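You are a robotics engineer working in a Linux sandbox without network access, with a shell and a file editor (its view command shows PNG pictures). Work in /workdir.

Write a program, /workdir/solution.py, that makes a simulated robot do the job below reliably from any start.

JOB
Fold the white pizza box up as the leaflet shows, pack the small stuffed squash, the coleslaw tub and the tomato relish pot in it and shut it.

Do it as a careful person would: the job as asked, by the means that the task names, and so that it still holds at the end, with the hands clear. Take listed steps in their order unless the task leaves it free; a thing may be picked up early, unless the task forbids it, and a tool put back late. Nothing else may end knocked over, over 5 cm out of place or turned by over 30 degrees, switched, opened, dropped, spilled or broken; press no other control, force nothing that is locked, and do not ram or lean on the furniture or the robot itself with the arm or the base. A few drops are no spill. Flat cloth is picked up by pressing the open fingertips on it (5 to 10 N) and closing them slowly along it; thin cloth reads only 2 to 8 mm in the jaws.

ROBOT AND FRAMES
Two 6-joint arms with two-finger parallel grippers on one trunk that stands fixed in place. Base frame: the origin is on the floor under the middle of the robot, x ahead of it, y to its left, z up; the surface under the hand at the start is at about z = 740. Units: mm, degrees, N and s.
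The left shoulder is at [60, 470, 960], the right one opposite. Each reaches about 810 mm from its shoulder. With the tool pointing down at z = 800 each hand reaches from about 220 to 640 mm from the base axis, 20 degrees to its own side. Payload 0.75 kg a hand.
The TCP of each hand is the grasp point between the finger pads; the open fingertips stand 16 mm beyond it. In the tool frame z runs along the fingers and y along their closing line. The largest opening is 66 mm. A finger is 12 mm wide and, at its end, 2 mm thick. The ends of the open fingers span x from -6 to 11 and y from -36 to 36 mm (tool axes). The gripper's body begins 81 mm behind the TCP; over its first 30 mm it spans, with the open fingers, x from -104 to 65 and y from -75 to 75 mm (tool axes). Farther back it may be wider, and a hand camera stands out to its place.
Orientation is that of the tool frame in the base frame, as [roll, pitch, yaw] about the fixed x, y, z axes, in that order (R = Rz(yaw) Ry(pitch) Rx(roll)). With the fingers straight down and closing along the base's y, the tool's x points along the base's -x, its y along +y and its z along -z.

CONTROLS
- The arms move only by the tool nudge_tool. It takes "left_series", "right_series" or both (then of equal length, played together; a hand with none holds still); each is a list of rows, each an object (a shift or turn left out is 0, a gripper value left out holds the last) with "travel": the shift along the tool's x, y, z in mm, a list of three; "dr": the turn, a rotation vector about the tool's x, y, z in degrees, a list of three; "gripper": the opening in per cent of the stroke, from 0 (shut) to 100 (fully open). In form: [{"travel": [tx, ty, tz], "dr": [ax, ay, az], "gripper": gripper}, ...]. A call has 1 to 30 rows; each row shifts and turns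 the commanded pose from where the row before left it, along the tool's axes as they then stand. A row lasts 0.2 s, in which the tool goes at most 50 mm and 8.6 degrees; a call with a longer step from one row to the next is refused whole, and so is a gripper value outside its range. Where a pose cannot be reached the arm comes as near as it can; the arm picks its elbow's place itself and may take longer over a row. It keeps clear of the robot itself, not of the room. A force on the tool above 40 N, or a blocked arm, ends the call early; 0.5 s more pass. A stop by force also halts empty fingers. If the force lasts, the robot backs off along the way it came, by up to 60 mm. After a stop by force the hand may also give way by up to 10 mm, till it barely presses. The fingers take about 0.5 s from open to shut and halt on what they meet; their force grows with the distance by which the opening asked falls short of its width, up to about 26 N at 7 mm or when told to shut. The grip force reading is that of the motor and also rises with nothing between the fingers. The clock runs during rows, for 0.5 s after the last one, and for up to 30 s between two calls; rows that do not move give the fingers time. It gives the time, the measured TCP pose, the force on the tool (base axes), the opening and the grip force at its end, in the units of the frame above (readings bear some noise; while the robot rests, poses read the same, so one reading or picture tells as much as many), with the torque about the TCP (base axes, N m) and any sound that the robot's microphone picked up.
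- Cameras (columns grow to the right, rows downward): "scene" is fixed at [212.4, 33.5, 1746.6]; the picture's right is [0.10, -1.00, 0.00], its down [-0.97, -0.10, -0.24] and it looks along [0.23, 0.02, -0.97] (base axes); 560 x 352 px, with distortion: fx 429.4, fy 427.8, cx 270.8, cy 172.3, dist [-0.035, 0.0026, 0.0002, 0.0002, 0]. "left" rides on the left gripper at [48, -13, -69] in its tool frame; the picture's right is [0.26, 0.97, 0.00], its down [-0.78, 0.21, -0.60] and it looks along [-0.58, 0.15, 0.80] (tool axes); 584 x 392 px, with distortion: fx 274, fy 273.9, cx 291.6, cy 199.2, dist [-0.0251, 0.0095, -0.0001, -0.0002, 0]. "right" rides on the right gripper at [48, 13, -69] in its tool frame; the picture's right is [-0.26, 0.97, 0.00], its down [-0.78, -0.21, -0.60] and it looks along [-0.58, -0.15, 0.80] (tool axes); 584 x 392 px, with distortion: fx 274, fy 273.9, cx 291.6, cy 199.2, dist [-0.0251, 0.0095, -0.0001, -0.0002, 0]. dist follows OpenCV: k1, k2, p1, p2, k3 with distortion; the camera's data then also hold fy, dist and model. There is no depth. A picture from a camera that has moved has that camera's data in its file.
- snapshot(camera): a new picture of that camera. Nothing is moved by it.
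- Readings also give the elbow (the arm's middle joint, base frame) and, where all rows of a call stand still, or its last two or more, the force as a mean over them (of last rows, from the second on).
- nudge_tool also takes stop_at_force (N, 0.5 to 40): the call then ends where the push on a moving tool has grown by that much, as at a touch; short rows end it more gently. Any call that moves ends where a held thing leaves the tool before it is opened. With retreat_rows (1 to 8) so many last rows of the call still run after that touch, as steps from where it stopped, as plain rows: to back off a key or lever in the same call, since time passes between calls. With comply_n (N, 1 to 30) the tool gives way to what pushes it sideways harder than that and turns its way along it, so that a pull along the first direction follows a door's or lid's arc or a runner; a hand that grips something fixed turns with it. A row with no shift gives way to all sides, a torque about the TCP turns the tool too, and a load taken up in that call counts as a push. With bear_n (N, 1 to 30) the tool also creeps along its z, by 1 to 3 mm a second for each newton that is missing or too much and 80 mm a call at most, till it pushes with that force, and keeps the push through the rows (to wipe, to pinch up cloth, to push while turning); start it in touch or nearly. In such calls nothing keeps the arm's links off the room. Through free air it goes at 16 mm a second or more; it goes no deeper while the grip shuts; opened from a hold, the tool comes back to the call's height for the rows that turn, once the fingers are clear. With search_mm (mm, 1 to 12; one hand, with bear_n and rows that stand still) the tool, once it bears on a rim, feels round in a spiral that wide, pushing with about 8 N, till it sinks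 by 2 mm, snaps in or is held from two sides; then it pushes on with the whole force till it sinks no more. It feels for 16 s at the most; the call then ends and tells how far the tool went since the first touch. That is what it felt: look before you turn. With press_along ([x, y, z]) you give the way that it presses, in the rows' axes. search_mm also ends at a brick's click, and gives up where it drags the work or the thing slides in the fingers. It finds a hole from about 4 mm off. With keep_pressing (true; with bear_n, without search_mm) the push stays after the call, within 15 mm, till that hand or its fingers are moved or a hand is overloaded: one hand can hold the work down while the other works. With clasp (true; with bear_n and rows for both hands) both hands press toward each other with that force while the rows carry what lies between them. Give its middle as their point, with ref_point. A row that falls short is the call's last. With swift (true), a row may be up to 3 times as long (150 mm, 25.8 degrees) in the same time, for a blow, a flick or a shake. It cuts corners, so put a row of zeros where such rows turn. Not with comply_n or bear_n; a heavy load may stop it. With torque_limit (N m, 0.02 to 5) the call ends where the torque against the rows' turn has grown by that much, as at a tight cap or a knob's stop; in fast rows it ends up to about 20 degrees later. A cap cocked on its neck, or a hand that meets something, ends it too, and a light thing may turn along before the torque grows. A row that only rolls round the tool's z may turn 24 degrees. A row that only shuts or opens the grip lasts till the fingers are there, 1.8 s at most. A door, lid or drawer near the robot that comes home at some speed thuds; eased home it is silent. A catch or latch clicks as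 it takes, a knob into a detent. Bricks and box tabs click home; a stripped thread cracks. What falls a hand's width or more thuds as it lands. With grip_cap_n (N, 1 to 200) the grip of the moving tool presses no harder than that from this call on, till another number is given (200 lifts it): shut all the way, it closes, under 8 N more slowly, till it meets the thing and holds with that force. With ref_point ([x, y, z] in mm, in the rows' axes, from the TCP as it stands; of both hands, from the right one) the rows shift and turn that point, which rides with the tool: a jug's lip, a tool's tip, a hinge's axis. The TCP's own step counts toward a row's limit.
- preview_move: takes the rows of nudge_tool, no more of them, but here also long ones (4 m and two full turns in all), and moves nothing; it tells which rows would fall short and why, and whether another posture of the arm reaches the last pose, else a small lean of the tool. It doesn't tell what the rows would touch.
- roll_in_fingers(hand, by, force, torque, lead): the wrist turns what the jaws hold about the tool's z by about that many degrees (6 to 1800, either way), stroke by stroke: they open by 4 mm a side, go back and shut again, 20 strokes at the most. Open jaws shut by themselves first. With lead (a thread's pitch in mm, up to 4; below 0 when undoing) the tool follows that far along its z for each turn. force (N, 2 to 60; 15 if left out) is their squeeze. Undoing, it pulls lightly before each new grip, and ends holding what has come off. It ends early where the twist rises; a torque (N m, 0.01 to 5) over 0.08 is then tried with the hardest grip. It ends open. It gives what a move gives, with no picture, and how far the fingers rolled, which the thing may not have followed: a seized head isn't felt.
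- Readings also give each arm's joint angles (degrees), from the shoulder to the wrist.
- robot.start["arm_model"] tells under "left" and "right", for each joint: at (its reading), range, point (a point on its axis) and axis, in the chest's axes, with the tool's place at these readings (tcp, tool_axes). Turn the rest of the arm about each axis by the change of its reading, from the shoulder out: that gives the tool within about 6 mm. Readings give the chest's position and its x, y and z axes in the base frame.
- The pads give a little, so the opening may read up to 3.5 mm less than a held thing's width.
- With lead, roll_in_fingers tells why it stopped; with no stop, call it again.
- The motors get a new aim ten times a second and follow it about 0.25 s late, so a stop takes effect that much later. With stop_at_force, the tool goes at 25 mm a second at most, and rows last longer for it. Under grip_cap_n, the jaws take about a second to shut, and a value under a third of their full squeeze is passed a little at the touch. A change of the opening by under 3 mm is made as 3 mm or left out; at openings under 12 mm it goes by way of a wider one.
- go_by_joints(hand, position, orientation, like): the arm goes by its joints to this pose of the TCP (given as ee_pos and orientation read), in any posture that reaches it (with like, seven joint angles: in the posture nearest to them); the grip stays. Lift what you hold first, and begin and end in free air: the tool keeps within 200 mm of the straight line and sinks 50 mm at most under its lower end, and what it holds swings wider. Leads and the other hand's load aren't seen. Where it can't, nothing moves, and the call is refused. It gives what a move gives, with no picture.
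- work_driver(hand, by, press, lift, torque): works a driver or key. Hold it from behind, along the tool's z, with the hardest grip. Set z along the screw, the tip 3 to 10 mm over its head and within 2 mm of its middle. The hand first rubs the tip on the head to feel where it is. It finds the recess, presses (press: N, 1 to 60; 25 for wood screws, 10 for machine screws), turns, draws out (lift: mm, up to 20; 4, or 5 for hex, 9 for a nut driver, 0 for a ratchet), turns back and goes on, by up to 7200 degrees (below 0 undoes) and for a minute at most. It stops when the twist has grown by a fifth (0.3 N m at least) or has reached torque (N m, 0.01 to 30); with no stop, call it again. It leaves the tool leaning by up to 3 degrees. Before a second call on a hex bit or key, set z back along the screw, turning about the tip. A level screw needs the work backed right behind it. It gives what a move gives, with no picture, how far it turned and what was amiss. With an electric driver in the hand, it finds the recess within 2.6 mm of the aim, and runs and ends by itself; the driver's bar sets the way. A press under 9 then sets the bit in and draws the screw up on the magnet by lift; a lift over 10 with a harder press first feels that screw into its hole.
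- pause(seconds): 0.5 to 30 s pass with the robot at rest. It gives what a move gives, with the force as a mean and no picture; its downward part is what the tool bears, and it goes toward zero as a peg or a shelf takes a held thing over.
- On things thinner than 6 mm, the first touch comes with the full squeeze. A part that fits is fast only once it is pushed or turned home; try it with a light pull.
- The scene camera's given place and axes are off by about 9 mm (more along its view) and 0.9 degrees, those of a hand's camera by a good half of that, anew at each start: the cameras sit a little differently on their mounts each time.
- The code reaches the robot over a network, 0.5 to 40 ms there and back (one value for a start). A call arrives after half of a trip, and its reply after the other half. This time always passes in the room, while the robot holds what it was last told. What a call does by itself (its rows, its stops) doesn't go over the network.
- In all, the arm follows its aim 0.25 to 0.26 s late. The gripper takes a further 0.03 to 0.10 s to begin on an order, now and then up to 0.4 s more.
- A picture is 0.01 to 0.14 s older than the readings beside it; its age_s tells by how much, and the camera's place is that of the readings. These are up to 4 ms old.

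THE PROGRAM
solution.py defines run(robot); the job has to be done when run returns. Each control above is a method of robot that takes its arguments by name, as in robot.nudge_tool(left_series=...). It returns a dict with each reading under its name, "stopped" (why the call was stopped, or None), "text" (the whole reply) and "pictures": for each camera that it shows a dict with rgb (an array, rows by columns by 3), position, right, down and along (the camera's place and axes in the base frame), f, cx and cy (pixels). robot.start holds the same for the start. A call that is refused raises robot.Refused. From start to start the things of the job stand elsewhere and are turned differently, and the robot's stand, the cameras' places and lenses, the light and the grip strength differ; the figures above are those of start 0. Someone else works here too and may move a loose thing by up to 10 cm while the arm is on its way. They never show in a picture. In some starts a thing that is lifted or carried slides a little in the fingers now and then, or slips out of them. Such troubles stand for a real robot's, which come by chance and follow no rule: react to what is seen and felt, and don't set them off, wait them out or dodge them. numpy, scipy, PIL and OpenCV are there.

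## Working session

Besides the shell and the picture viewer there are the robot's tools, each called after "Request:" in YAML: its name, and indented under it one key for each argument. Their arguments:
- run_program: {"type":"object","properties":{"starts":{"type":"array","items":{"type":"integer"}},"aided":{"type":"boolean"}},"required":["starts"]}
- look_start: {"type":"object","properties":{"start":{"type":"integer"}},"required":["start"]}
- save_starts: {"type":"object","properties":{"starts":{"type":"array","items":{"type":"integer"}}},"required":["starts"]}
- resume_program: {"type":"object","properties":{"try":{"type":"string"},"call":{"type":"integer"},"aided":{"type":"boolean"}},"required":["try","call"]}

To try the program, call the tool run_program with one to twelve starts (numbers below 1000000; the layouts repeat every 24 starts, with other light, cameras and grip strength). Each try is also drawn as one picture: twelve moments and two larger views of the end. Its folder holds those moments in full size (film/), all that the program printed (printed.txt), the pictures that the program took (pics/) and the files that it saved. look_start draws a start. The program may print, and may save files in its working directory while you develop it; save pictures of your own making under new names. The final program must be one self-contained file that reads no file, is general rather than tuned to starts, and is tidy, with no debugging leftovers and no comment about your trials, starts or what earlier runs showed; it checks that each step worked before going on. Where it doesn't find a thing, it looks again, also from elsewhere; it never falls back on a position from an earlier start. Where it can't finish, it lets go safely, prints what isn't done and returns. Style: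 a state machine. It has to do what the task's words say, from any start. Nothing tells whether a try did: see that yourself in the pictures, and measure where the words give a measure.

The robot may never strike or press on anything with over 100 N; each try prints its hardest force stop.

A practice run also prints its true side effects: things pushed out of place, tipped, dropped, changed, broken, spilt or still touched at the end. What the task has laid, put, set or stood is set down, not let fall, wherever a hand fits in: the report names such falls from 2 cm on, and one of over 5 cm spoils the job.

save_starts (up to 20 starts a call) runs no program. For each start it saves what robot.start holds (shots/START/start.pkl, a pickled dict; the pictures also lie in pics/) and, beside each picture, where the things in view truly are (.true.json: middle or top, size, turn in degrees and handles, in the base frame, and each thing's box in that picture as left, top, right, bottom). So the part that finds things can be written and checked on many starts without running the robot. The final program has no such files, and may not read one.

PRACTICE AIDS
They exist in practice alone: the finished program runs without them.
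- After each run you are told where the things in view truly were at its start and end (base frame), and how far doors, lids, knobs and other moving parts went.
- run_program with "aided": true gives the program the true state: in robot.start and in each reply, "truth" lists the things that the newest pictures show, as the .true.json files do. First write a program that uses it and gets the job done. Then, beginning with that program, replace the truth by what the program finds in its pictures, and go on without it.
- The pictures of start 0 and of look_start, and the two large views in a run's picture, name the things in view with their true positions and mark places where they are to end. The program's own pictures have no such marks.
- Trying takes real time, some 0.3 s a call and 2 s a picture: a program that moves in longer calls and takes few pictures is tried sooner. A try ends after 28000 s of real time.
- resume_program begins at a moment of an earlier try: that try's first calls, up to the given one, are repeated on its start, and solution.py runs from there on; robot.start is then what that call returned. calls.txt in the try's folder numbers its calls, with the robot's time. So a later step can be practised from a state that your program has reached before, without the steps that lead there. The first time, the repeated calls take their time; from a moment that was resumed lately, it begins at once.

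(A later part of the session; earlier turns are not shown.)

```bash
cd /workdir; cat src/b_arm.py
```

```text
# ---------------------------------------------------------------- arms

OPEN = 66.0
UPPER_ARM, FOREARM, HAND_LENGTH, ELBOW_OFFSET = 305.94, 300.0, 200.0, 11.31
SHOULDER = {1: vec(60, -470, 960), -1: vec(60, 470, 960)}
JOINT_LOW = vec(-174, -103, 25, -174, 8, -174)
JOINT_HIGH = vec(174, 69, 176, 174, 125, 174)
BACKLASH = vec(.14, .66, .4, .1, .2, .15)
COMPLIANCE = vec(.8, .17, .3, .6, .25, 1.5)  # degrees per N m
PLATFORM_FRONT, PLATFORM_TOP = 172.0, 842.0
HULL = np.array([(x, y * s, z) for x, y, z in [(3, 36, 15), (0, 49, -30), (0, 58, -55), (0, 76, -81), (40, 53, -81),
                                                (57, 10, -81), (-40, 53, -81), (-104, 35, -105), (-104, 35, -160),
                                                (70, 50, -160)] for s in (-1, 1)], float)


def off_platform(points):
    """How far points are from the platform that the robot stands on."""
    return np.maximum(points[..., 0] - PLATFORM_FRONT, 3 * (points[..., 2] - PLATFORM_TOP))


def fingertip(finger, width):
    """End of a finger (+1 or -1 along the tool's y, 0 midway) in the tool frame."""
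    return vec(3.1, finger * width / 2, 14.6)


def nominal_mount(side):
    """Place and axes (right, down, along) of a hand's camera in the tool frame."""
    axes = np.array([[-.259 * side, .966, 0], [-.776, -.208 * side, -.596], [-.576, -.154 * side, .803]])
    return vec(48, 13 * side, -69), squared_up(axes.T)


class Way(NamedTuple):
    """A waypoint: where a fingertip is to be, and how the hand stands and pushes there."""
    point: np.ndarray
    axes: np.ndarray
    width: float = OPEN
    finger: int = 0
    push: np.ndarray = NOWHERE
    grip: float = None  # the opening to ask for, where it is less than the width held

    def tcp(self):
        return self.point - self.axes @ fingertip(self.finger, self.width)

    def shifted(self, by):
        return self._replace(point=self.point + by)

    def placed(self, box):
        """This waypoint of the box's frame in the room."""
        return self._replace(point=box.at(*self.point), axes=box.axes @ self.axes, push=box.axes @ self.push)


def forward(side, joints):
    q = np.moveaxis(joints, -1, 0)
    waist = about(2, side * q[0])
    elbow = SHOULDER[side] + UPPER_ARM * (waist @ about(1, q[1] + ELBOW_OFFSET))[..., 2]
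    forearm = waist @ about(1, q[1] + q[2])
    axes = forearm @ about(2, side * q[3]) @ about(1, q[4]) @ about(2, side * q[5])
    return elbow + FOREARM * forearm[..., 2] + HAND_LENGTH * axes[..., 2], axes


def inverse(side, tcp, axes):
    """Joint angles for a pose or an array of poses; out of reach, the elbow comes out straight."""
    wrist = tcp - HAND_LENGTH * axes[..., 2] - SHOULDER[side]
    waist = atand(wrist[..., 1], wrist[..., 0])
    c = np.clip((norm(wrist) ** 2 - UPPER_ARM ** 2 - FOREARM ** 2) / (2 * UPPER_ARM * FOREARM), -1, 1)
    bend = np.degrees(np.arccos(c))
    upper = atand(norm(wrist[..., :2]), wrist[..., 2]) - atand(FOREARM * sind(bend), UPPER_ARM + FOREARM * c)
    m = np.swapaxes(about(2, waist) @ about(1, upper + bend), -1, -2) @ axes
    return np.stack([side * waist, upper - ELBOW_OFFSET, bend + ELBOW_OFFSET,
                     side * atand(m[..., 1, 2], m[..., 0, 2]),
                     np.degrees(np.arccos(np.clip(m[..., 2, 2], -1, 1))),
                     side * atand(m[..., 2, 1], -m[..., 2, 0])], -1)


def sag(side, q, push):
    """How far the joints must be driven on for the fingertips to push with this force."""
    tcp = forward(side, q)[0]
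    levers = np.array([forward(side, q + step)[0] - tcp for step in np.eye(6) * .01])
    return COMPLIANCE * (levers @ push) / 1000 / np.radians(.01)


class Aim(NamedTuple):
    """What a hand has been told."""
    joints: np.ndarray
    sent: tuple
    width: float
    grip: float
    play: np.ndarray = np.zeros(6)
    sag: np.ndarray = np.zeros(6)
    push: np.ndarray = NOWHERE


class Hand:
    """One arm: its readings, its calibration and the rows that take it along waypoints."""

    def __init__(self, name, reading):
        self.name = name
        self.side = 1 if name == "right" else -1
        self.camera = nominal_mount(self.side)
        self.offsets, self.shift = np.zeros(6), NOWHERE
        self.calibrated = False
        self.amends, self.twist = NOWHERE, np.eye(3)  # what the last picture or touch adds to the calibration
        self.caution = 0  # reach that is given up after moves have fallen short
        self.read(reading)
        self.restart()

    def read(self, reading):
        self.reading = (vec(*reading[self.name + "_ee_pos"]),
                        Rotation.from_euler("xyz", reading[self.name + "_orientation"], degrees=True).as_matrix())
        self.opening, self.squeeze = reading[self.name + "_opening"], reading[self.name + "_gripper_force"]
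        self.force = vec(*reading[self.name + "_contact_force"])
        self.joints = inverse(self.side, *self.reading)

    def restart(self):
        """After a stop the robot takes the measured pose as its command."""
        self.aim = Aim(self.joints, self.reading, self.opening, self.opening)
        self.bias, self.bias_known = np.zeros(6), np.zeros(6, bool)

    def pose(self, joints=None):
        tcp, axes = forward(self.side, (self.joints if joints is None else joints) + self.offsets)
        return tcp + self.shift + self.amends, self.twist @ axes

    def solve(self, tcp, axes):
        return inverse(self.side, tcp - self.shift - self.amends, self.twist.T @ axes) - self.offsets

    def spare(self, tcps, axes):
        """About how many mm the joints have to spare along a row of poses, or along each of many rows."""
        q = self.solve(tcps, axes)
        read_tcps, read_axes = forward(self.side, q)
        spare = np.minimum(np.minimum(q - JOINT_LOW, JOINT_HIGH - q) * [3, 6, 1.7, 2, 2, 2],
                           off_platform(read_tcps[..., None, :] + HULL @ np.swapaxes(read_axes, -1, -2)).min(-1)[..., None] - 2)
        wrist = q[..., 4] * np.exp(1j * np.radians(q[..., 3]))  # it must not pass through straight between two poses
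        bend = np.abs(wrist[..., :-1, None] + np.diff(wrist)[..., None] * [.25, .5, .75]).min((-2, -1), initial=90)
        flips = np.abs(np.diff(q, axis=-2)).max((-2, -1), initial=0) > 150
        return np.minimum(spare.min((-2, -1)), 4 * (bend - JOINT_LOW[4])) - self.caution - 500 * flips

    def within_reach(self, way):
        """The waypoint, drawn toward the shoulder as far as the arm's length demands."""
        inward = unit((SHOULDER[self.side] - way.point) * [1, 1, 0])
        nearer = (way.shifted(inward * by) for by in range(0, 150, 6))
        return next((near for near in nearer if self.solve(near.tcp(), near.axes)[2] > JOINT_LOW[2] + 2), way)

    def raised(self, by):
        """The hand has turned out to be so much higher than was thought."""
        self.amends = self.amends + Z * by

    def tip(self, finger=0, joints=None):
        tcp, axes = self.pose(joints)
        return tcp + axes @ fingertip(finger, self.opening)

    def here(self):
        """The present aim as a waypoint."""
        tcp, axes = self.pose(self.aim.joints)
        return Way(tcp + axes @ fingertip(0, self.aim.width), axes, self.aim.width,
                   grip=self.aim.grip if self.aim.grip < self.aim.width - 3 else None)

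    def calibrate(self, sightings, box, known):
        """Fit the joints' offsets to pairs of joint readings and fits of a box that lay still. Returns that box.

        Unless its place is known, it is taken to lie where the readings put it on average.
        """
        relative = [(fit.box.local(fit.view.pivot), fit.box.axes.T @ fit.view.axes @ self.camera[1].T, 1 / max(fit.blur, 1.5))
                    for _, fit in sightings]
        read = np.mean([forward(self.side, joints)[0] for joints, _ in sightings], 0)

        def misfit(x):
            there, poses = box.moved(x[9:11], x[11]), [forward(self.side, joints + x[:6]) for joints, _ in sightings]
            errors = [weight * np.append(there.at(*tcp) - pose[0] - x[6:9], 3 * rotvec(there.axes @ axes @ pose[1].T))
                      for (tcp, axes, weight), pose in zip(relative, poses)]
            away = np.mean([tcp for tcp, _ in poses], 0) + x[6:9] - read
            return np.concatenate([*errors, x[:6] / [1.5, 3, 3, 3, 3, 4], x[6:9] / 20, x[9:] * [1, 1, 4] if known else away[:2]])

        result = least_squares(misfit, np.zeros(12), loss="soft_l1", f_scale=1.5)
        if np.sqrt(np.mean(result.fun[:6 * len(sightings)] ** 2)) > 2.5:
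            raise Setback(f"the {self.name} camera's pictures disagree")
        self.offsets, self.shift, self.calibrated = result.x[:6], result.x[6:9], True
        self.amends, self.twist = NOWHERE, np.eye(3)
        return box.moved(result.x[9:11], result.x[11])

    def learn_bias(self, gain=.6):
        """At rest in free air, what the joints lag by beyond their play is added to later commands."""
        if norm(self.force) < 9:
            lag, taken_up = inverse(self.side, *self.aim.sent) - self.joints - self.bias, np.abs(self.aim.play) > .95 * BACKLASH
            play = np.where(taken_up, self.aim.play, np.clip(lag, -BACKLASH, BACKLASH))
            self.bias = self.bias + np.where(self.bias_known, gain, 1) * (lag - play)
            self.bias_known = self.bias_known | taken_up

    def close_in(self):
        """Have the next row drive the joints through their play to the aim."""
        self.learn_bias(1)
        short = self.aim.joints - self.joints
        self.aim = self.aim._replace(play=np.where(np.abs(short) > BACKLASH / 6 + .03, np.sign(short) * BACKLASH, self.aim.play))

    def settle(self, push):
        """Take the pose that the hand has got to as its aim, and what it was told beyond that as this push."""
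        self.aim = self.aim._replace(joints=self.joints, width=self.opening, push=push, sag=sag(self.side, self.joints, push))
        self.bias = inverse(self.side, *self.aim.sent) - self.joints - self.aim.play - self.aim.sag

    def rows(self, ways, step, swing):
        """Rows for the waypoints, each with the aim that holds after it."""
        aim, due, rows = self.aim, self.aim.grip, []
        for way in ways:
            start, (tcp, axes) = aim, self.pose(aim.joints)
            spin, point = rotvec(axes.T @ way.axes), tcp + axes @ fingertip(way.finger, aim.width)
            loaded = np.any(way.push) or np.any(aim.push)
            count = max(norm(way.tcp() - tcp) / step, norm(spin) / swing, norm(way.push - aim.push) / 7,
                        abs(way.width - aim.width) / (11 if loaded else OPEN), 1)
            count = int(np.ceil(count - 1e-6))
            for u in np.arange(1, count + 1) / count:
                target = Way(point + u * (way.point - point), axes @ turn(spin * u),
                             start.width + u * (way.width - start.width), way.finger,
                             (1 - u) * start.push + u * way.push)
                row, aim = self._row(aim, target)
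                aim = self._with_grip(row, aim, due if way.grip is None else way.grip, 3)
                due = target.width if way.grip is None else way.grip
                rows.append((row, aim))
        row = {"travel": [0, 0, 0]}
        aim = self._with_grip(row, aim, due, 2)
        return rows + [(row, aim)] * ("gripper" in row)

    def _row(self, aim, way):
        """One row, with the joints' play and sag under the push added to the command."""
        q = self.solve(way.tcp(), way.axes)
        beyond = np.maximum(JOINT_LOW - q, q - JOINT_HIGH)
        if np.any((beyond > 0) & (beyond > np.maximum(JOINT_LOW - aim.joints, aim.joints - JOINT_HIGH) + .2)):
            raise Setback(f"the {self.name} arm does not reach there")
        give = sag(self.side, q, way.push) if np.any(way.push) else np.zeros(6)
        play = np.clip(aim.play + 1.5 * (q - aim.joints), -BACKLASH, BACKLASH)
        play = np.clip(play + 1.5 * (give - aim.sag), -BACKLASH, BACKLASH)
        tcp, axes = forward(self.side, q + give + play + self.bias)
        sent_tcp, sent_axes = aim.sent
        travel, spin = sent_axes.T @ (tcp - sent_tcp), rotvec(sent_axes.T @ axes)
        excess = max(1, norm(spin) / 8.5, norm(travel) / 49)
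        travel, spin = travel / excess, spin / excess
        sent = sent_tcp + sent_axes @ travel, sent_axes @ turn(spin)
        return {"travel": travel.tolist(), "dr": spin.tolist()}, Aim(q, sent, way.width, aim.grip, play, give, way.push)

    @staticmethod
    def _with_grip(row, aim, opening, least):
        opening = OPEN if opening > OPEN - 3.5 else max(opening, 0)
        if abs(opening - aim.grip) < least:
            return aim
        row["gripper"] = float(100 * opening / OPEN)
        return aim._replace(grip=opening)


class Body:
    """Both hands and the robot's calls."""

    def __init__(self, robot):
        self.robot = robot
        self.left, self.right = Hand("left", robot.start), Hand("right", robot.start)
        self.hands = {-1: self.left, 1: self.right}
        self.heard, self.overloaded = "", False

    def _take(self, reply):
        for hand in self.hands.values():
            hand.read(reply)
        self.overloaded = "force" in (reply["stopped"] or "")
        self.heard += "".join(line for line in reply["text"].splitlines() if line.startswith("heard"))

    def wait(self, seconds):
        self._take(self.robot.pause(seconds=seconds))

    def picture(self, camera):
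        return self.robot.snapshot(camera=camera)["pictures"][camera]

    def go(self, paths, step=35, swing=8, free=False, **options):
        """Take each hand along its waypoints; tells whether the move ran to its end."""
        series = {hand: hand.rows(ways, step, swing) for hand, ways in paths.items()}
        length = max(map(len, series.values()))
        for rows in series.values():
            rows += [({"travel": [0, 0, 0]}, rows[-1][1])] * (length - len(rows))
        for first in range(0, length, 30):
            parts = {hand: rows[first:first + 30] for hand, rows in series.items()}
            reply = self.robot.nudge_tool(**{hand.name + "_series": [row for row, _ in rows]
                                             for hand, rows in parts.items()}, **options)
            self._take(reply)
            for hand, rows in parts.items():
                hand.aim = rows[-1][1]
            fell_short = "out of reach" in reply["text"]
            if reply["stopped"] or fell_short:
                for hand in parts:
                    hand.restart()
                    hand.caution += 4 * fell_short
                if fell_short:
                    raise Setback("a move fell short")
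                return False
        if free:
            for hand in series:
                hand.learn_bias()
        return True

    def move(self, hand, ways, **options):
        return self.go({hand: ways}, **options)

    def bear(self, hand, ways, each=3, **options):
        """Waypoints under load, a few to a call, with the robot keeping up the downward push."""
        for first in range(0, len(ways), each):
            part = ways[first:first + each]
            press = -part[-1].push[2]
            keep = {"bear_n": float(press - 4), "press_along": (-part[len(part) // 2].axes[2]).tolist()}
            if not self.move(hand, part, swing=6, **(keep if press >= 18 and hand.aim.push[2] < -12 else {}), **options):
                return False
        return True

    def glide(self, hand, ways, **options):
        """A move through free air, which nothing should stop."""
        if not self.move(hand, ways, free=True, **options):
            raise Setback(f"the {hand.name} hand met something")

    def home_in(self, hand, ways, within=1.5, **options):
        """Glide along the waypoints and take out what the hand then stands beside the last one."""
        self.glide(hand, ways, **options)
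        for _ in range(2):
            if norm((hand.pose()[0] - ways[-1].tcp()) * [1, 1, .5]) > within and norm(hand.force) < 9:
                hand.close_in()
                self.move(hand, ways[-1:])

    def route(self, hand, way, height):
        """Waypoints up to a height above the table, over by the joints, and down to the waypoint."""
        start = hand.here()
        ends = [hand.within_reach(w.shifted(Z * max(0, TABLE + height - w.point[2]))) for w in (start, way)]
        first, last = (np.clip(hand.solve(w.tcp(), w.axes), JOINT_LOW + 1, JOINT_HIGH - 1) for w in ends)
        ways = []
        for u in np.linspace(0, 1, int(np.abs(last - first).max() / 20) + 2):
            tcp, axes = hand.pose(first + u * (last - first))
            point = tcp + axes @ fingertip(0, 0)
            point[2] = max(point[2], min(ends[0].point[2], ends[1].point[2]) - 5)
            ways.append(hand.within_reach(start._replace(point=point, axes=axes)))
        return ways + [way]

    def travel(self, hand, way, height=80):
        if norm(hand.tip(way.finger) - way.point) > 60:
            hand.amends, hand.twist = NOWHERE, np.eye(3)
        self.glide(hand, self.route(hand, way, height) + [way], step=45)

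    def park(self, hands, height):
        """Draw hands back in front of their shoulders, clear of the work and of the scene camera's view."""
        spots = {hand: Way(vec(330, -540 * hand.side, 990), lean(0, 0)) for hand in hands}
        paths = {hand: self.route(hand, way, height) for hand, way in spots.items() if norm(hand.tip() - way.point) > 40}
        if paths and not self.go(paths, step=45, free=True):
            raise Setback("a hand met something")

    def let_go(self):
        """Open the hands that are down at the work and draw them up out of it."""
        for hand in self.hands.values():
            way = hand.here()._replace(grip=None)
            if way.point[2] < TABLE + 230:
                opened = way._replace(width=min(OPEN, hand.opening + 25))
                back = opened.shifted(-30 * way.axes[:, 2])
                try:
                    self.move(hand, [opened, opened, back, back.shifted(Z * 70), back.shifted(Z * 70)._replace(width=OPEN)], step=20)
                except (Setback, self.robot.Refused):
                    hand.restart()
```

```bash
cd /workdir; cat src/c_card.py; sed -n 95,264p src/d_see.py
```

```text
# ---------------------------------------------------------------- the box

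CARD = 2.8
SIDE_X, WALL_Y, EAR_Y, WALL = 101.5, 86.6, 83.3, 49.0
LID_X, LID_LENGTH = 97.3, 163.1
(BASE, NEAR_SIDE, FAR_SIDE, NEAR_FRONT_EAR, FAR_FRONT_EAR, NEAR_BACK_EAR, FAR_BACK_EAR,
 FRONT, TOP, INNER, BACK, LID, NEAR_WING, FAR_WING, FLAP) = range(15)
SIDES = {-1: NEAR_SIDE, 1: FAR_SIDE}
WINGS = {-1: NEAR_WING, 1: FAR_WING}
EARS = {(-1, 1): NEAR_FRONT_EAR, (1, 1): FAR_FRONT_EAR, (-1, -1): NEAR_BACK_EAR, (1, -1): FAR_BACK_EAR}


class Panel(NamedTuple):
    """A panel of the flat blank: x points away from the robot and y to the front wall."""
    parent: int
    crease: np.ndarray
    out: np.ndarray
    outline: np.ndarray


def blank():
    def panel(parent, crease, out, outline, sx=1):
        flip = vec(sx, 1, 1)
        return Panel(parent, vec(*crease, CARD / 2) * flip, out * flip, (np.array(outline) * flip[:2])[::sx])

    def strip(near, near_y, far, far_y):
        return [(near, near_y), (far, far_y), (-far, far_y), (-near, near_y)]

    def pair(parent, crease, out, outline):
        return [panel(parent[sx] if isinstance(parent, dict) else parent, crease, out, outline, sx)
                for sx in (-1, 1)]

    return [
        panel(BASE, (0, 0), X, strip(SIDE_X, -WALL_Y, SIDE_X, WALL_Y)),
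        *pair(BASE, (SIDE_X, 0), X, [(SIDE_X, -EAR_Y), (150.1, -EAR_Y), (150.1, EAR_Y), (SIDE_X, EAR_Y)]),
        *pair(SIDES, (126, EAR_Y), Y, [(104.4, EAR_Y), (148.2, EAR_Y), (148.2, 122), (138.2, 142.4), (104.4, 142.4)]),
        *pair(SIDES, (126, -EAR_Y), -Y,
              [(104.4, -140.1), (138.3, -140.1), (148.2, -120), (148.2, -EAR_Y), (104.4, -EAR_Y)]),
        panel(BASE, (0, WALL_Y), Y, strip(SIDE_X, WALL_Y, SIDE_X, 135.6)),
        panel(FRONT, (0, 135.6), Y, strip(98.5, 135.6, 98.1, 142.4)),
        panel(TOP, (0, 142.4), Y, strip(98.1, 142.4, 95.7, 188.6)),
        panel(BASE, (0, -WALL_Y), -Y, strip(SIDE_X, -135.6, SIDE_X, -WALL_Y)),
        panel(BACK, (0, -135.6), -Y, strip(LID_X, -298.7, LID_X, -135.6)),
        *pair(LID, (LID_X, -232), X, [(LID_X, -292), (137.5, -276), (137.5, -186.5), (128.5, -169.5), (121, -158),
                                      (113, -149.5), (105, -144.5), (LID_X, -142.6)]),
        panel(LID, (0, -298.7), -Y, strip(80.4, -339.2, 92, -298.7))]


PANELS = blank()
TABS = [np.array([(39, 188.6), (73, 188.6), (73, 191.5), (39, 191.5)])[::sx] * (sx, 1) for sx in (-1, 1)]
SLOTS = [np.array([(38, 77), (38, 81.5), (74, 81.5), (74, 77)])[::sx] * (sx, 1) for sx in (-1, 1)]


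def carried_by():
    """Which panels (rows) each crease (columns) carries."""
    table = np.eye(len(PANELS))
    for index, panel in enumerate(PANELS):
        table[index] = np.maximum(table[index], table[panel.parent])
    table[:, BASE] = 0
    return table


CARRIED = carried_by()


class Box(NamedTuple):
    """Where the box lies, how far each crease is bent, and how well that is known."""
    centre: np.ndarray
    yaw: float
    angles: np.ndarray = np.zeros(len(PANELS))
    doubts: np.ndarray = np.full(len(PANELS), .7)

    @property
    def axes(self):
        return about(2, self.yaw)

    def at(self, *point):
        return self.centre + self.axes @ vec(*point)

    def local(self, point):
        return (point - self.centre) @ self.axes

    def holds(self, point):
        return np.all(np.abs(self.local(point)[:2]) < (SIDE_X, WALL_Y))

    def bent(self, panel, angle, doubt):
        angles, doubts = self.angles.copy(), self.doubts.copy()
        angles[panel], doubts[panel] = angle, doubt
        return self._replace(angles=angles, doubts=doubts)

    def moved(self, shift, spin=0, pivot=None):
        pivot = self.centre if pivot is None else vec(*pivot[:2], TABLE)
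        centre = pivot + about(2, spin) @ (self.centre - pivot) + vec(*shift[:2], 0)
        return self._replace(centre=centre, yaw=self.yaw + spin)

    def frames(self):
        """Origin and axes that take each panel from the flat blank to where it is."""
        bends = turn(np.cross([panel.out for panel in PANELS], Z) * self.angles[:, None])
        origins, axes = [self.centre], [self.axes]
        for panel, bend in zip(PANELS[1:], bends[1:]):
            origins.append(origins[panel.parent] + axes[panel.parent] @ (panel.crease - bend @ panel.crease))
            axes.append(axes[panel.parent] @ bend)
        return np.array(origins), np.array(axes)


def front_stands(box):
    return box.angles[FRONT] > 80


def front_locked(box):
    return box.angles[[FRONT, TOP, INNER]].sum() > 255


def lid_angle(box):
    return box.angles[BACK] + box.angles[LID]


class Sheet:
    """The card as convex plates, with points along their edges and across their faces."""

    PLANES = 10

    def __init__(self):
        plates = list(enumerate(panel.outline for panel in PANELS)) + [(INNER, tab) for tab in TABS]
        self.owner = np.array([index for index, _ in plates])
        planes, marks, spots = [], [], []
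        for index, outline in plates:
            sides = []
            for a, b in self._sides(outline):
                crease = self._crease(index, a, b)
                out = np.cross(unit(b - a), Z)
                sides.append((*out, out @ a, crease is None))
                for point in self._along(a, b):
                    marks.append((index, BASE, *point, *unit(b - a)))
                    if crease != index:
                        marks.append((index, crease or BASE, *(point + CARD * Z), *unit(b - a)))
            planes.append(([(*Z, CARD, 0), (*-Z, 0, 0)] + sides * 2)[:self.PLANES])
            middle = outline.mean(0)
            spots += [(index, *(middle + share * (corner - middle)), CARD / 2)
                      for corner in outline for share in (.4, .8) if np.ptp(outline, axis=0).min() > 20]
        self.first_slot = len(marks)
        marks += [(BASE, BASE, *(point + CARD * Z), *unit(b - a))
                  for slot in SLOTS for a, b in self._sides(slot) for point in self._along(a, b)]
        planes, marks, spots = np.array(planes), np.array(marks), np.array(spots)
        self.normals, self.offsets, self.cut = planes[..., :3], planes[..., 3], planes[..., 4] > 0
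        self.panel, self.valley = marks[:, 0].astype(int), marks[:, 1].astype(int)
        self.points, self.tangents = marks[:, 2:5], marks[:, 5:]
        self.spot_panel, self.spots = spots[:, 0].astype(int), spots[:, 1:]

    @staticmethod
    def _sides(outline):
        corners = np.column_stack([outline, np.zeros(len(outline))])
        return zip(corners, np.roll(corners, -1, 0))

    @staticmethod
    def _along(a, b):
        count = int(round(norm(b - a) / 8))
        return [a + (b - a) * (k + .5) / count for k in range(count)]

    @staticmethod
    def _crease(index, a, b):
        """The panel whose crease runs along this side, if any."""
        for other, panel in enumerate(PANELS):
            if other != BASE and index in (other, panel.parent):
                if max(abs((end - panel.crease) @ panel.out) for end in (a, b)) < .1:
                    return other
        return None

    def shades(self, frames, eye, rays):
        """How far each ray goes until it meets card, and about how dark the card looks there."""
        origins, axes = frames[0][self.owner], frames[1][self.owner]
        normals = np.einsum("kij,kmj->kmi", axes, self.normals)
        room = self.offsets - np.einsum("kmi,ki->km", normals, eye - origins)
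        rate = np.einsum("kmi,ni->mkn", normals.astype("f4"), rays.astype("f4"), optimize=True) + np.float32(1e-9)
        reach = room.T[..., None].astype("f4") / rate
        entries = np.where(rate < 0, reach, np.float32(-1))
        entry = entries.max(0)
        entry[(entry > np.where(rate > 0, reach, np.float32(1e9)).min(0)) | (entry < 0)] = 1e9
        plate, each = entry.argmin(0), np.arange(len(rays))
        plane = entries[:, plate, each].argmax(0)
        upward = normals[plate, np.minimum(plane, 1), 2]
        return entry[plate, each], np.where(self.cut[plate, plane], 1.3, np.minimum(.55 * (1 - upward), .75))


SHEET = Sheet()
        rim = reach.max(0) > 1e8
        step = np.where(rim, np.sign(reach[0] - reach[1]), shade[0] - shade[1])
        slot = index >= SHEET.first_slot
        step[slot] = -1
        keep = (np.abs(reach.min(0) - distance) < 5) & (np.abs(step) > .15) & ~(slot & rim)
        bright = np.where(step > 0, shade[1], shade[0]) < .1
        self.points, self.panel, self.channel = points[keep], SHEET.panel[index][keep], (rim * (1 + bright))[keep]
        self.normals = (normals * np.sign(step)[:, None])[keep]
        self.weights = (np.minimum(norm(along), 1) * np.where(rim, 1, np.minimum(.8 * np.abs(step), .6)))[keep]

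    def measure(self, view, window):
        """How far each edge lies from its place along its normal, how clear it is, and whether it is in sight."""
        pixels = view.pixels(self.points)
        steps = np.arange(-window - 2, window + 2.1, .5)
        line = pixels[:, None] + steps[:, None] * self.normals[:, None]
        along = self.normals[:, None, ::-1] * [1.5, -1.5]
        profile = np.choose(self.channel[:, None], [sum(view.sample(channel, line + k * along) for k in (-1, 0, 1)) / 3
                                                    for channel in view.channels])
        clear = view.sample(view.hidden, line)[:, 3:-3] < .5
        rise, steps = (profile[:, 6:] - profile[:, :-6]) * clear, steps[3:-3]
        before, peak, after = rise[:, :-2], rise[:, 1:-1], rise[:, 2:]
        worth = (peak >= before) * (peak > after) * (before != 0) * (after != 0) * np.clip(2.5 * peak - .3, 0, 1)
        each, best = np.arange(len(pixels)), np.argmax(worth * np.exp(-(steps[1:-1] / window) ** 2), 1)
        a, b, c = before[each, best], peak[each, best], after[each, best]
        offsets = steps[1:-1][best] + .25 * np.clip((a - c) / np.minimum(a - 2 * b + c, -1e-6), -1, 1)
        return offsets, worth[each, best], clear[:, len(steps) // 2]

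    def slopes(self, view, pivot):
        """Pixels along the normals for each mm or degree of the box's place, the camera's error and the creases."""
        seen = (self.points - view.eye) @ view.axes
        scaled = self.normals * view.focal / seen[:, 2:]
        pull = np.column_stack([scaled, -(scaled * seen[:, :2]).sum(1) / seen[:, 2]]) @ view.axes.T
        origins, axes = self.frames
        creases = origins + np.einsum("kij,kj->ki", axes, [panel.crease for panel in PANELS])
        hinges = np.einsum("kij,kj->ki", axes, np.cross([panel.out for panel in PANELS], Z))
        bends = (np.cross(self.points[:, None] - creases, pull[:, None]) * hinges).sum(2) * CARRIED[self.panel]
        turns = np.column_stack([np.cross(self.points - pivot, pull)[:, 2],
                                 -np.cross(self.points - view.pivot, pull)[:, :2], bends])
        return np.column_stack([pull * [1, 1, -1], np.radians(turns)])


class Fit(NamedTuple):
    """The box and the corrected view that explain a picture."""
    box: Box
    view: View
    score: float
    share: float  # of the edges in sight, those that were found
    blur: float  # how unsure the box's place is under the view's pivot
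    found: np.ndarray  # for each panel, the found and the missed edges
    missed: np.ndarray

    def good(self):
        return self.share > .62 and self.score > 12


def refine(view, expected, start, doubt, windows=(7, 5, 3, 2.5, 2)):
    """Draw the box onto the edges near it. doubt: of its place and yaw, and of the camera's height and tilt."""
    place, yaw, rise, tilt = doubt
    spread = np.concatenate([[place, place, rise, yaw, tilt, tilt], expected.doubts])
    pivot = vec(*view.pivot[:2], TABLE)
    change = np.concatenate([(start.at(*expected.local(pivot)) - pivot)[:2], [0, start.yaw - expected.yaw, 0, 0],
                             start.angles - expected.angles])

    def state():
        box = expected.moved(change[:2], change[3], pivot)._replace(angles=expected.angles + change[6:])
        return box, view.nudged(change[2], change[4:6])

    for window in windows:
        box, seen = state()
        edges = Edges(seen, box)
        if len(edges.points) < 5:
            return Fit(box, seen, -np.inf, 0, np.inf, *np.zeros((2, len(PANELS))))
        offsets, worth, in_sight = edges.measure(seen, window)
        slopes, step = edges.slopes(seen, pivot + vec(*change[:2], 0)), np.zeros(len(change))
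        for scale in (.7 * window, .45 * window, .3 * window):
            weights = edges.weights * worth / (1 + ((offsets - slopes @ step) / scale) ** 2) ** 2 / .8 ** 2
            normal = slopes.T @ (slopes * weights[:, None]) + np.diag(spread ** -2.)
            step = np.linalg.solve(normal, slopes.T @ (weights * offsets) - change / spread ** 2)
        change = change + step
    box, seen = state()
    left = np.sqrt(np.diag(np.linalg.inv(normal)))
    hits = worth / (1 + ((offsets - slopes @ step) / 1.3) ** 4)
    found, missed = (np.bincount(edges.panel, edges.weights * in_sight * w, len(PANELS)) for w in (hits, 1 - hits))
    score = found.sum() - .5 * missed.sum() - np.log1p((change / spread) ** 2 / 2).sum()
    return Fit(box._replace(doubts=left[6:]), seen, score, found.sum() / (found.sum() + missed.sum() + 1),
               norm(left[:2]), found, missed)


def search(view, box, reach, spin, pitch):
    """The best place for a box of this shape within some mm and degrees, tried pitch mm apart, and its score."""
    edges = Edges(view, box)
    spots = edges.frames[0][SHEET.spot_panel] + np.einsum("nij,nj->ni", edges.frames[1][SHEET.spot_panel], SHEET.spots)
    if len(edges.points) < 5:
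        return -np.inf, box
    pivot = np.average(edges.points, 0, edges.weights)
    votes = view.votes(int(np.clip(pitch * view.focal[0] / norm(pivot - view.eye) * .8, 2, 15)))
    heading = np.round(atand(*edges.normals.T[::-1]) * View.DIRECTIONS / 360).astype(int) % View.DIRECTIONS
    layers = np.concatenate([heading + View.DIRECTIONS * edges.channel, np.full(len(spots), len(votes) - 1)])
    weights = np.concatenate([edges.weights, np.ones(len(spots))]).astype("f4")
    points = np.concatenate([edges.points, spots])
    steps = pitch * np.arange(-int(reach / pitch), int(reach / pitch) + 1)
    shifts = np.array([(x, y, 0) for x in steps for y in steps if np.hypot(x, y) <= reach + pitch / 2])
    moves, results = (shifts @ view.axes).astype("f4")[:, None], []
    for angle in pitch / 2 * np.arange(-int(2 * spin / pitch), int(2 * spin / pitch) + 1):
        seen = ((pivot + (points - pivot) @ about(2, angle).T - view.eye) @ view.axes).astype("f4")
        depth = np.maximum(seen[:, 2] + moves[..., 2], 1)
        column, row = (np.clip((seen[:, k] + moves[..., k]) / depth * float(view.focal[k] / 2) + float(view.middle[k] / 2 + .5),
                               0, votes.shape[2 - k] - 1).astype("i4") for k in (0, 1))
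        scores = votes[layers, row, column] @ weights
        results.append((scores.max(), box.moved(shifts[scores.argmax()], angle, pivot)))
    return max(results, key=lambda result: result[0])


def locate(view, expected, doubt):
    """Find the box in a view: a search over its place and its least known creases, then a fine fit."""
    place, yaw = doubt[:2]
    unsure = [panel for panel in np.argsort(-expected.doubts) if expected.doubts[panel] > 3]

    def bendings(box, panel, pitch):
        reach = int(2.2 * expected.doubts[panel] / pitch)
        angles = expected.angles[panel] + pitch * np.arange(-reach, reach + 1)
        return [box.bent(panel, angle, expected.doubts[panel]) for angle in angles if angle > min(expected.angles[panel], 0) - pitch]

    def ranked(results):
        return [box for _, box in sorted(results, key=lambda result: -result[0])]

    pitch = float(np.clip(place / 2.5, 3, 10))
    shapes = bendings(expected, unsure[0], 10) if unsure else [expected]
    turns = 12 * np.arange(-int(yaw / 6), int(yaw / 6) + 1)
    starts = ranked(search(view, shape.moved(NOWHERE, angle), 2.5 * place, min(2.5 * yaw, 7 if len(turns) > 1 else 15), pitch)
                    for shape in shapes for angle in turns)
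    fits = []
    for box in starts[:3]:
        if pitch > 5:
            box = search(view, box, pitch, pitch / 2, 3)[1]
        for panel in sorted(unsure):
            box = ranked(search(view, shape, 0, 0, 4) for shape in bendings(box, panel, 5))[0]
        fits.append(refine(view, expected, box, doubt))
    return max(fits, key=lambda fit: fit.score)


def camera_mount(side, picture):
    """Where a hand's camera sits in the tool frame, from the outlines of the open fingers against the card."""
    eye, axes = nominal_mount(side)
    view, marks = View(picture, eye, axes, NOWHERE), []
    for s in (-1, 1):
        inner, outer, end = vec(-1.8, s * 33, 14.6), vec(8, s * 35.1, 14.6), vec(8, s * 33, 14.6)
        for corner, run, out in ((inner, vec(-.365, s * .101, -1), -X), (outer, vec(.201, s * .434, -1), X)):
            marks += [(corner + t * run, run, out) for t in np.linspace(3, 35, 9)]
        marks += [(inner + t * (end - inner), X, Z) for t in np.linspace(.2, .7, 5)]
    points, runs, outs = np.swapaxes(marks, 0, 1)
    bright = cv2.GaussianBlur(view.rgb[..., 1].astype("f4"), (0, 0), .7)

    def project(error):
        view.eye, view.axes = eye + error[:3], axes @ turn(error[3:])
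        return view.pixels(points)

    error = np.zeros(6)
    for window, scale in ((45, 10), (30, 5), (15, 3), (8, 1.5), (4, .5), (3, .3)):
        pixels = project(error)
        normals = unit((view.pixels(points + .1 * runs) - pixels)[:, ::-1] * [1, -1])
        normals *= np.sign(((view.pixels(points + .1 * outs) - pixels) * normals).sum(1))[:, None]
        steps = np.arange(-window - 2, window + 2.1, .25)
        profile = view.sample(bright, pixels[:, None] + steps[:, None] * normals[:, None])
        rise = (profile[:, 12:-4] - profile[:, 4:-12]) * (profile[:, :-16] < .55 * profile[:, 16:])
        found, clear = pixels + steps[8:-8][rise.argmax(1)][:, None] * normals, rise.max(1) > 15
        error = least_squares(lambda e: np.concatenate([((project(e) - found) * normals).sum(1) * clear, e[:3] * .1, e[3:] * 2]),
                              error, loss="cauchy", f_scale=scale).x
    agreed = np.mean(clear & (norm(project(error) - found) < 1.2))
    return agreed, (view.eye, view.axes)
```

```bash
cd /workdir; cat dev/ed.py dev/ld.py dev/cl.py; cat seg.sh; ./seg.sh 101_start4 376 440 190 | tail -60
```

```text
def sub(f,a,b):
    f='/workdir/src/'+f+'.py' if '/' not in f else f
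    s=open(f).read(); assert s.count(a)==1,(f,a,s.count(a)); open(f,'w').write(s.replace(a,b))
# ld.load('101_start8',607) -> job
from core import *
import pickle, core
np.set_printoptions(precision=1,suppress=True,linewidth=200)
def _unplain(o):
    if isinstance(o,tuple) and len(o)==3 and isinstance(o[0],str):
        if o[0]=='dict': return {_unplain(k):_unplain(v) for k,v in o[2]}
        c=vars(core)[o[1]]
        if o[0]=='nt': return c(*map(_unplain,o[2]))
        x=c.__new__(c); vars(x).update({k:_unplain(v) for k,v in o[2].items()}); return x
    if isinstance(o,dict): return {k:_unplain(v) for k,v in o.items()}
    return o
def load(run,call):
    d='../runs/'+run; s=[s for s in pickle.load(open(d+'/states.pkl','rb')) if s[0]==call][-1]
    job=_unplain(s[2]); w=job.work; w.hands={-1:w.left,1:w.right}; w.room=Room.__new__(Room); vars(w.room).update(pickle.load(open(d+'/room.pkl','rb')))
    return job,s[3]
# looks at the clasp: estimate vs truth
from sh import *
import re
def clasp_shots(d):
    L=open(d+'/out.txt').read().splitlines(); i=next((i for i,l in enumerate(L) if 'STEP Clasp' in l),None)
    if i is None: return []
    o=[]
    for l in L[i+1:]:
        if 'home_in' in l or 'PRINT' in l: break
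        m=re.match(r'  LOOK (\d+) (\w+)',l)
        if m: o.append(int(m[1]))
    return o
if __name__=='__main__':
  for run in sys.argv[1:]:
    for d in sorted(glob.glob(f'../runs/{run}_start*')):
        S=pickle.load(open(d+'/shots.pkl','rb'))
        for n in clasp_shots(d)[:2]:
            s=[s for s in S if s['n']==n][-1]; v=view_of(d,s); b=Box(*s['box']); t=Box(*s['truth']); P=[BACK,LID,NEAR_WING,FAR_WING]
            raised=CARRIED@np.abs(b.angles)>8; b=b._replace(doubts=np.maximum(b.doubts,np.where(raised,2,.7)))
            w=b.bent(BACK,46,3.2).bent(LID,29,4).bent(NEAR_WING,42,2.5).bent(FAR_WING,42,2.5)
            o=[]
            for e in (b,w):
                f=locate(v,e,NUDGED); o+=['| %3.0f %.2f'%(f.score,f.share),(f.box.angles-t.angles)[P].round(),'y%+.1f'%(t.local(f.box.at(*by_lid(0,105,0,f.box.angles[BACK],lid_angle(f.box))))-by_lid(0,105,0,t.angles[BACK],lid_angle(t)))[1]]
            print(d[8:].replace('_start','/'),s['cam'][0],t.angles[P].round(),*o)
#!/bin/bash
# seg.sh RUN_startK from_call to_call
awk -v a=$2 -v b=$3 '/^== /{n=$4} /^   [0-9]+ /{n=$1} n>=a && n<=b' runs/$1/out.txt | sed 's/<carry_out//; s/carry_out/co/g' | cut -c1-${4:-230}
   389 home_in:412<push_up r e [-2.3 0.2 -4.1] tip [-14.6 125.1 65.8] F [4.9 5.7 -1.6] op 47.9/0 box 329,-142 21
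   390 home_in:412<push_up r e [0.7 0.3 1.2] tip [-11.6 125.4 70.7] F [-0.0 -0.6 -1.3] op 47.9/0 box 329,-142 21
   391 push_up:1748 r e [1.8 -0.9 1.3] tip [-11.8 71.6 59.3] F [4.2 4.9 1.6] op 47.8/0 fs=84 nfe=96 ffe=90 fw=66 wt=94 iw=2 box 340,-165 21
   392 push_up:1750 r e [3.4 -1.5 1.0] tip [-10.4 63.2 53.7] F [2.3 2.6 0.6] op 37.1/2 ns=87 fs=88 nfe=106 ffe=102 fw=77 box 344,-174 21
   393 push_up:1751 r e [2.9 -4.2 -2.3] tip [-11.1 60.0 49.9] F [2.0 3.8 6.5] op 36.6/0 ns=90 fs=90 nfe=100 ffe=100 fw=80 wt=96 iw=5 box 345,-176 21
   394 roll_over:1766 r e [2.7 -1.1 6.3] tip [-11.1 59.1 48.2] F [1.2 2.8 18.4] op 36.8/1 wt=93 iw=12 box 345,-176 21
   395 free_ears:1777 r e [-1.4 -1.6 -1.8] tip [-10.9 59.6 47.8] F [3.1 5.7 7.5] op 35.3/4 nfe=89 ffe=89 fw=82 box 345,-185 22
   396 free_ears:1783 r e [-0.5 -2.6 -0.6] tip [-9.3 58.9 47.2] F [-1.4 -1.5 9.6] op 39.1/0 iw=13 box 345,-187 22
   397 free_ears:1784 r e [-0.4 -1.0 0.7] tip [-9.2 58.9 48.4] F [-6.2 -2.6 20.1] op 29.4/0 wt=95 iw=8 box 344,-185 22
   398 free_ears:1788 r e [0.7 -5.2 0.1] tip [-9.9 83.7 51.2] F [-3.9 4.6 22.1] op 30.6/2 fw=87 wt=98 iw=1 box 346,-188 21
   399 free_ears:1788 r e [1.1 -6.4 0.2] tip [-9.9 82.4 51.4] F [-3.4 2.9 22.1] op 20.5/0 box 348,-192 21
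   400 free_ears:1791 r e [1.6 -6.9 -0.4] tip [-9.5 81.8 50.6] F [-0.7 0.7 14.0] op 20.6/0 iw=3 box 348,-192 21
   401 step_off:1799<free_ears r e [4.3 -0.3 -0.8] tip [-8.3 61.7 46.2] F [-1.2 -0.3 5.6] op 20.3/0 iw=10 box 350,-192 21
   402 step_off:1801<free_ears r e [3.9 -3.9 -2.7] tip [-8.4 56.7 43.9] F [-0.7 -1.4 0.5] op 47.8/0 iw=11 box 349,-191 21
   403 step_off:1802<free_ears r e [4.1 -8.8 -3.9] tip [-8.9 58.1 43.1] F [-2.5 -3.8 3.8] op 48.0/0 box 349,-191 21
   404 step_off:1803<free_ears r e [3.2 -5.4 -4.0] tip [-8.6 56.9 43.0] F [4.5 2.6 2.2] op 35.9/0 box 347,-188 21
   405 roll_over:1766 r e [0.4 -3.0 -2.7] tip [-10.5 54.7 39.1] F [5.5 4.1 6.0] op 36.2/1 iw=16 box 347,-189 21
   406 roll_over:1766 r e [-0.1 -4.0 -0.5] tip [-10.8 54.2 36.3] F [3.6 3.9 5.7] op 35.9/0 iw=21 box 347,-189 21
   407 roll_over:1766 r e [-0.3 -1.8 -0.2] tip [-10.8 56.4 30.3] F [2.3 -0.2 4.8] op 33.4/1 iw=33 box 346,-187 21
  STOP stopped in row 3 (right hand): the held thing left the tool; the commanded pose is now the measured one
   408 roll_over:1766 r e [0.0 0.0 0.0] tip [-10.5 60.5 23.3] F [0.8 0.4 0.8] op 29.2/4 iw=46 box 346,-187 21
   409 roll_over:1766 r e [-1.3 -2.8 -1.8] tip [-11.8 66.6 17.0] F [1.6 0.5 12.3] op 22.8/5 fw=89 iw=60 box 346,-188 21
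   410 roll_over:1766 r e [-1.3 -5.5 -1.4] tip [-11.9 67.2 16.6] F [-1.5 -3.0 10.4] op 21.8/29 iw=62 box 346,-188 21
   411 seat:1813 r e [1.2 -3.0 -0.9] tip [-11.1 89.2 19.4] F [1.4 0.2 0.1] op 21.8/29 box 347,-186 21
   412 seat:1813 r e [-0.1 0.9 0.6] tip [-11.8 88.5 20.4] F [3.0 3.3 0.0] op 8.6/30 fw=90 wt=67 iw=113 box 347,-188 21
   413 seat:1816 r e [1.3 0.8 6.8] tip [-11.6 87.8 19.7] F [-8.5 -5.3 17.6] op 8.4/29 wt=69 box 348,-187 21
   414 seat:1818 r e [-1.0 -2.6 -1.6] tip [-13.3 91.1 18.0] F [3.1 2.2 -1.4] op 30.4/0 fw=88 wt=81 iw=71 box 348,-189 21
   415 seat:1813 r e [-0.1 -3.5 -0.9] tip [-13.5 88.3 18.9] F [2.7 0.6 -0.6] op 8.5/33 fw=90 wt=71 iw=109 box 350,-191 21
   416 seat:1816 r e [2.5 -0.9 5.4] tip [-11.9 88.3 18.3] F [-6.7 -5.5 14.8] op 8.4/34 box 350,-188 21
   417 seat:1818 r e [-2.1 -1.6 -2.7] tip [-16.7 90.8 15.6] F [3.7 3.1 -2.3] op 30.5/0 box 350,-188 21
   418 co:1713<step r e [-0.4 -1.4 -0.9] tip [-14.9 90.2 109.1] F [3.6 2.6 -0.6] op 65.5/0 box 350,-188 21
  LOOK 84 right 67 0.84 blur 1.1 moved [3.8 1.9] -0.4 err [0.4 1.4] 0.3 rise 0.1 [0.1 0.1] wt 81(70)~3.7 iw 100(108)~4.0 0.1s
  LOOK 84 right 64 0.84 blur 1.7 moved [3.7 1.6] -0.4 err [0.4 1.0] 0.3 rise 0.4 [0.1 0.1] wt 89(70)~5.2 iw 60(108)~5.1 0.5s
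  LOOK 84 right 60 0.85 blur 3.7 moved [2.1 -3.8] -0.5 err [-0.9 -24.4] 0.2 rise -1.3 [0.2 0.1] ns 79(90)~4.0 fs 90(90)~0.8 nfe 80(90)~6.0 ffe 80(90)~6.0 fw 56(90)~4.4 wt 80(70)~5.9 iw 35(10
== square_ears call 419 t 690 cpu 43 angles ns=90 fs=90 nfe=89 ffe=89 nbe=70 fbe=69 fw=90 wt=81 iw=100
 STEP SecondOrbit {'corner': (-1, -1), 'finger': 1} margin 54 at [349.9 -186.6] 21 cpu 0.0
   420 travel:430<approach r e [0.4 1.2 0.1] tip [-37.4 -59.1 78.1] F [3.7 0.9 0.0] op 65.5/0 box 350,-188 21
  LOOK 85 right 53 0.90 blur 0.9 moved [1.5 0.6] -0.2 err [1.9 2.0] 0.1 rise 1.7 [-0.1 0.1] wt 79(70)~3.0 iw 96(108)~2.5 0.1s
   422 home_in:408 r e [-1.7 -0.2 -1.6] tip [-38.2 -59.9 9.3] F [-0.6 0.3 1.0] op 65.5/0 box 350,-188 21
   423 home_in:412 r e [1.6 1.7 -0.4] tip [-35.2 -57.9 10.5] F [-2.2 -1.5 0.5] op 65.5/0 box 350,-188 21
   424 home_in:412 r e [1.2 0.0 0.7] tip [-35.2 -59.6 11.7] F [3.4 0.6 -2.1] op 65.5/0 box 350,-188 21
   425 touch:1351 r e [0.1 -0.6 0.2] tip [-36.3 -60.4 3.3] F [1.1 -0.8 16.8] op 65.3/0 box 350,-188 21
   426 co:1656<step r e [-1.3 -1.5 0.1] tip [-35.5 -57.3 2.9] F [2.7 -0.3 16.9] op 39.8/0 nbe=170 box 349,-192 21
   428 co:1658<step r e [-2.2 -1.1 0.2] tip [-34.7 -59.6 3.1] F [5.7 1.7 4.0] op 53.9/0 nbe=98 box 347,-190 21
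   429 withdraw:1336 r e [-0.5 -1.2 0.7] tip [-33.4 -60.0 78.8] F [3.4 1.4 -2.6] op 65.6/0 box 347,-190 21
  LOOK 86 right 57 0.87 blur 0.9 moved [-4.1 -1.8] -0.0 err [1.3 0.9] 0.1 rise 0.7 [-0.2 0.1] ns 89(90)~0.4 nbe 97(98)~0.6 wt 78(70)~2.3 iw 96(108)~1.8 0.5s
== square_ears call 430 t 715 cpu 44 angles ns=89 fs=90 nfe=89 ffe=89 nbe=97 fbe=69 fw=90 wt=78 iw=96
 STEP SecondOrbit {'corner': (1, -1), 'finger': -1} margin 60 at [347.9 -188.7] 21 cpu 0.0
   431 travel:430<approach r e [-1.6 -0.2 -0.3] tip [38.4 -60.7 77.7] F [-2.9 -0.8 0.9] op 65.6/0 box 347,-190 21
  LOOK 87 right 58 0.91 blur 1.2 moved [-0.5 0.8] 0.3 err [0.8 1.7] 0.4 rise 0.3 [0.0 -0.0] wt 78(70)~2.3 iw 96(108)~2.0 0.1s
   433 home_in:408 r e [-1.6 1.1 2.6] tip [38.2 -58.4 13.3] F [0.9 -0.4 0.5] op 65.6/0 box 347,-190 21
   434 home_in:412 r e [0.0 0.9 -1.0] tip [39.5 -58.8 9.9] F [-3.2 -0.2 1.6] op 65.6/0 box 347,-190 21
   435 touch:1351 r e [0.1 0.6 -0.6] tip [39.5 -59.0 2.5] F [1.2 -0.3 24.1] op 65.4/0 box 347,-190 21
   436 co:1656<step r e [0.7 -0.1 -0.2] tip [40.9 -57.3 2.7] F [-3.3 -0.2 19.8] op 40.2/0 fbe=172 box 347,-192 21
   438 co:1658<step r e [-1.7 1.9 -0.3] tip [37.1 -58.0 2.7] F [-6.0 -0.8 21.7] op 53.2/0 fs=89 fbe=98 iw=108 box 347,-190 21
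   439 withdraw:1336 r e [1.9 0.2 -4.6] tip [41.2 -59.3 73.5] F [-0.2 0.2 -1.8] op 66.0/0 box 347,-190 21
  LOOK 88 right 67 0.90 blur 1.1 moved [1.3 0.3] -0.0 err [2.0 2.0] 0.3 rise 0.4 [0.1 0.0] fs 88(89)~0.6 fbe 98(98)~0.6 wt 78(70)~2.3 iw 96(107)~2.0 0.4s
== square_ears call 440 t 735 cpu 44 angles ns=89 fs=88 nfe=89 ffe=89 nbe=97 fbe=98 fw=90 wt=78 iw=96
== bend_flaps call 440 t 735 cpu 44 angles ns=89 fs=88 nfe=89 ffe=89 nbe=97 fbe=98 fw=90 wt=78 iw=96
 STEP Stroke {'crease': 'fl', 'finger': -1, 'middle': array([0.0, -298.7, 2.8])} margin 56 at [348.2 -187.4] 21 cpu 0.0
```

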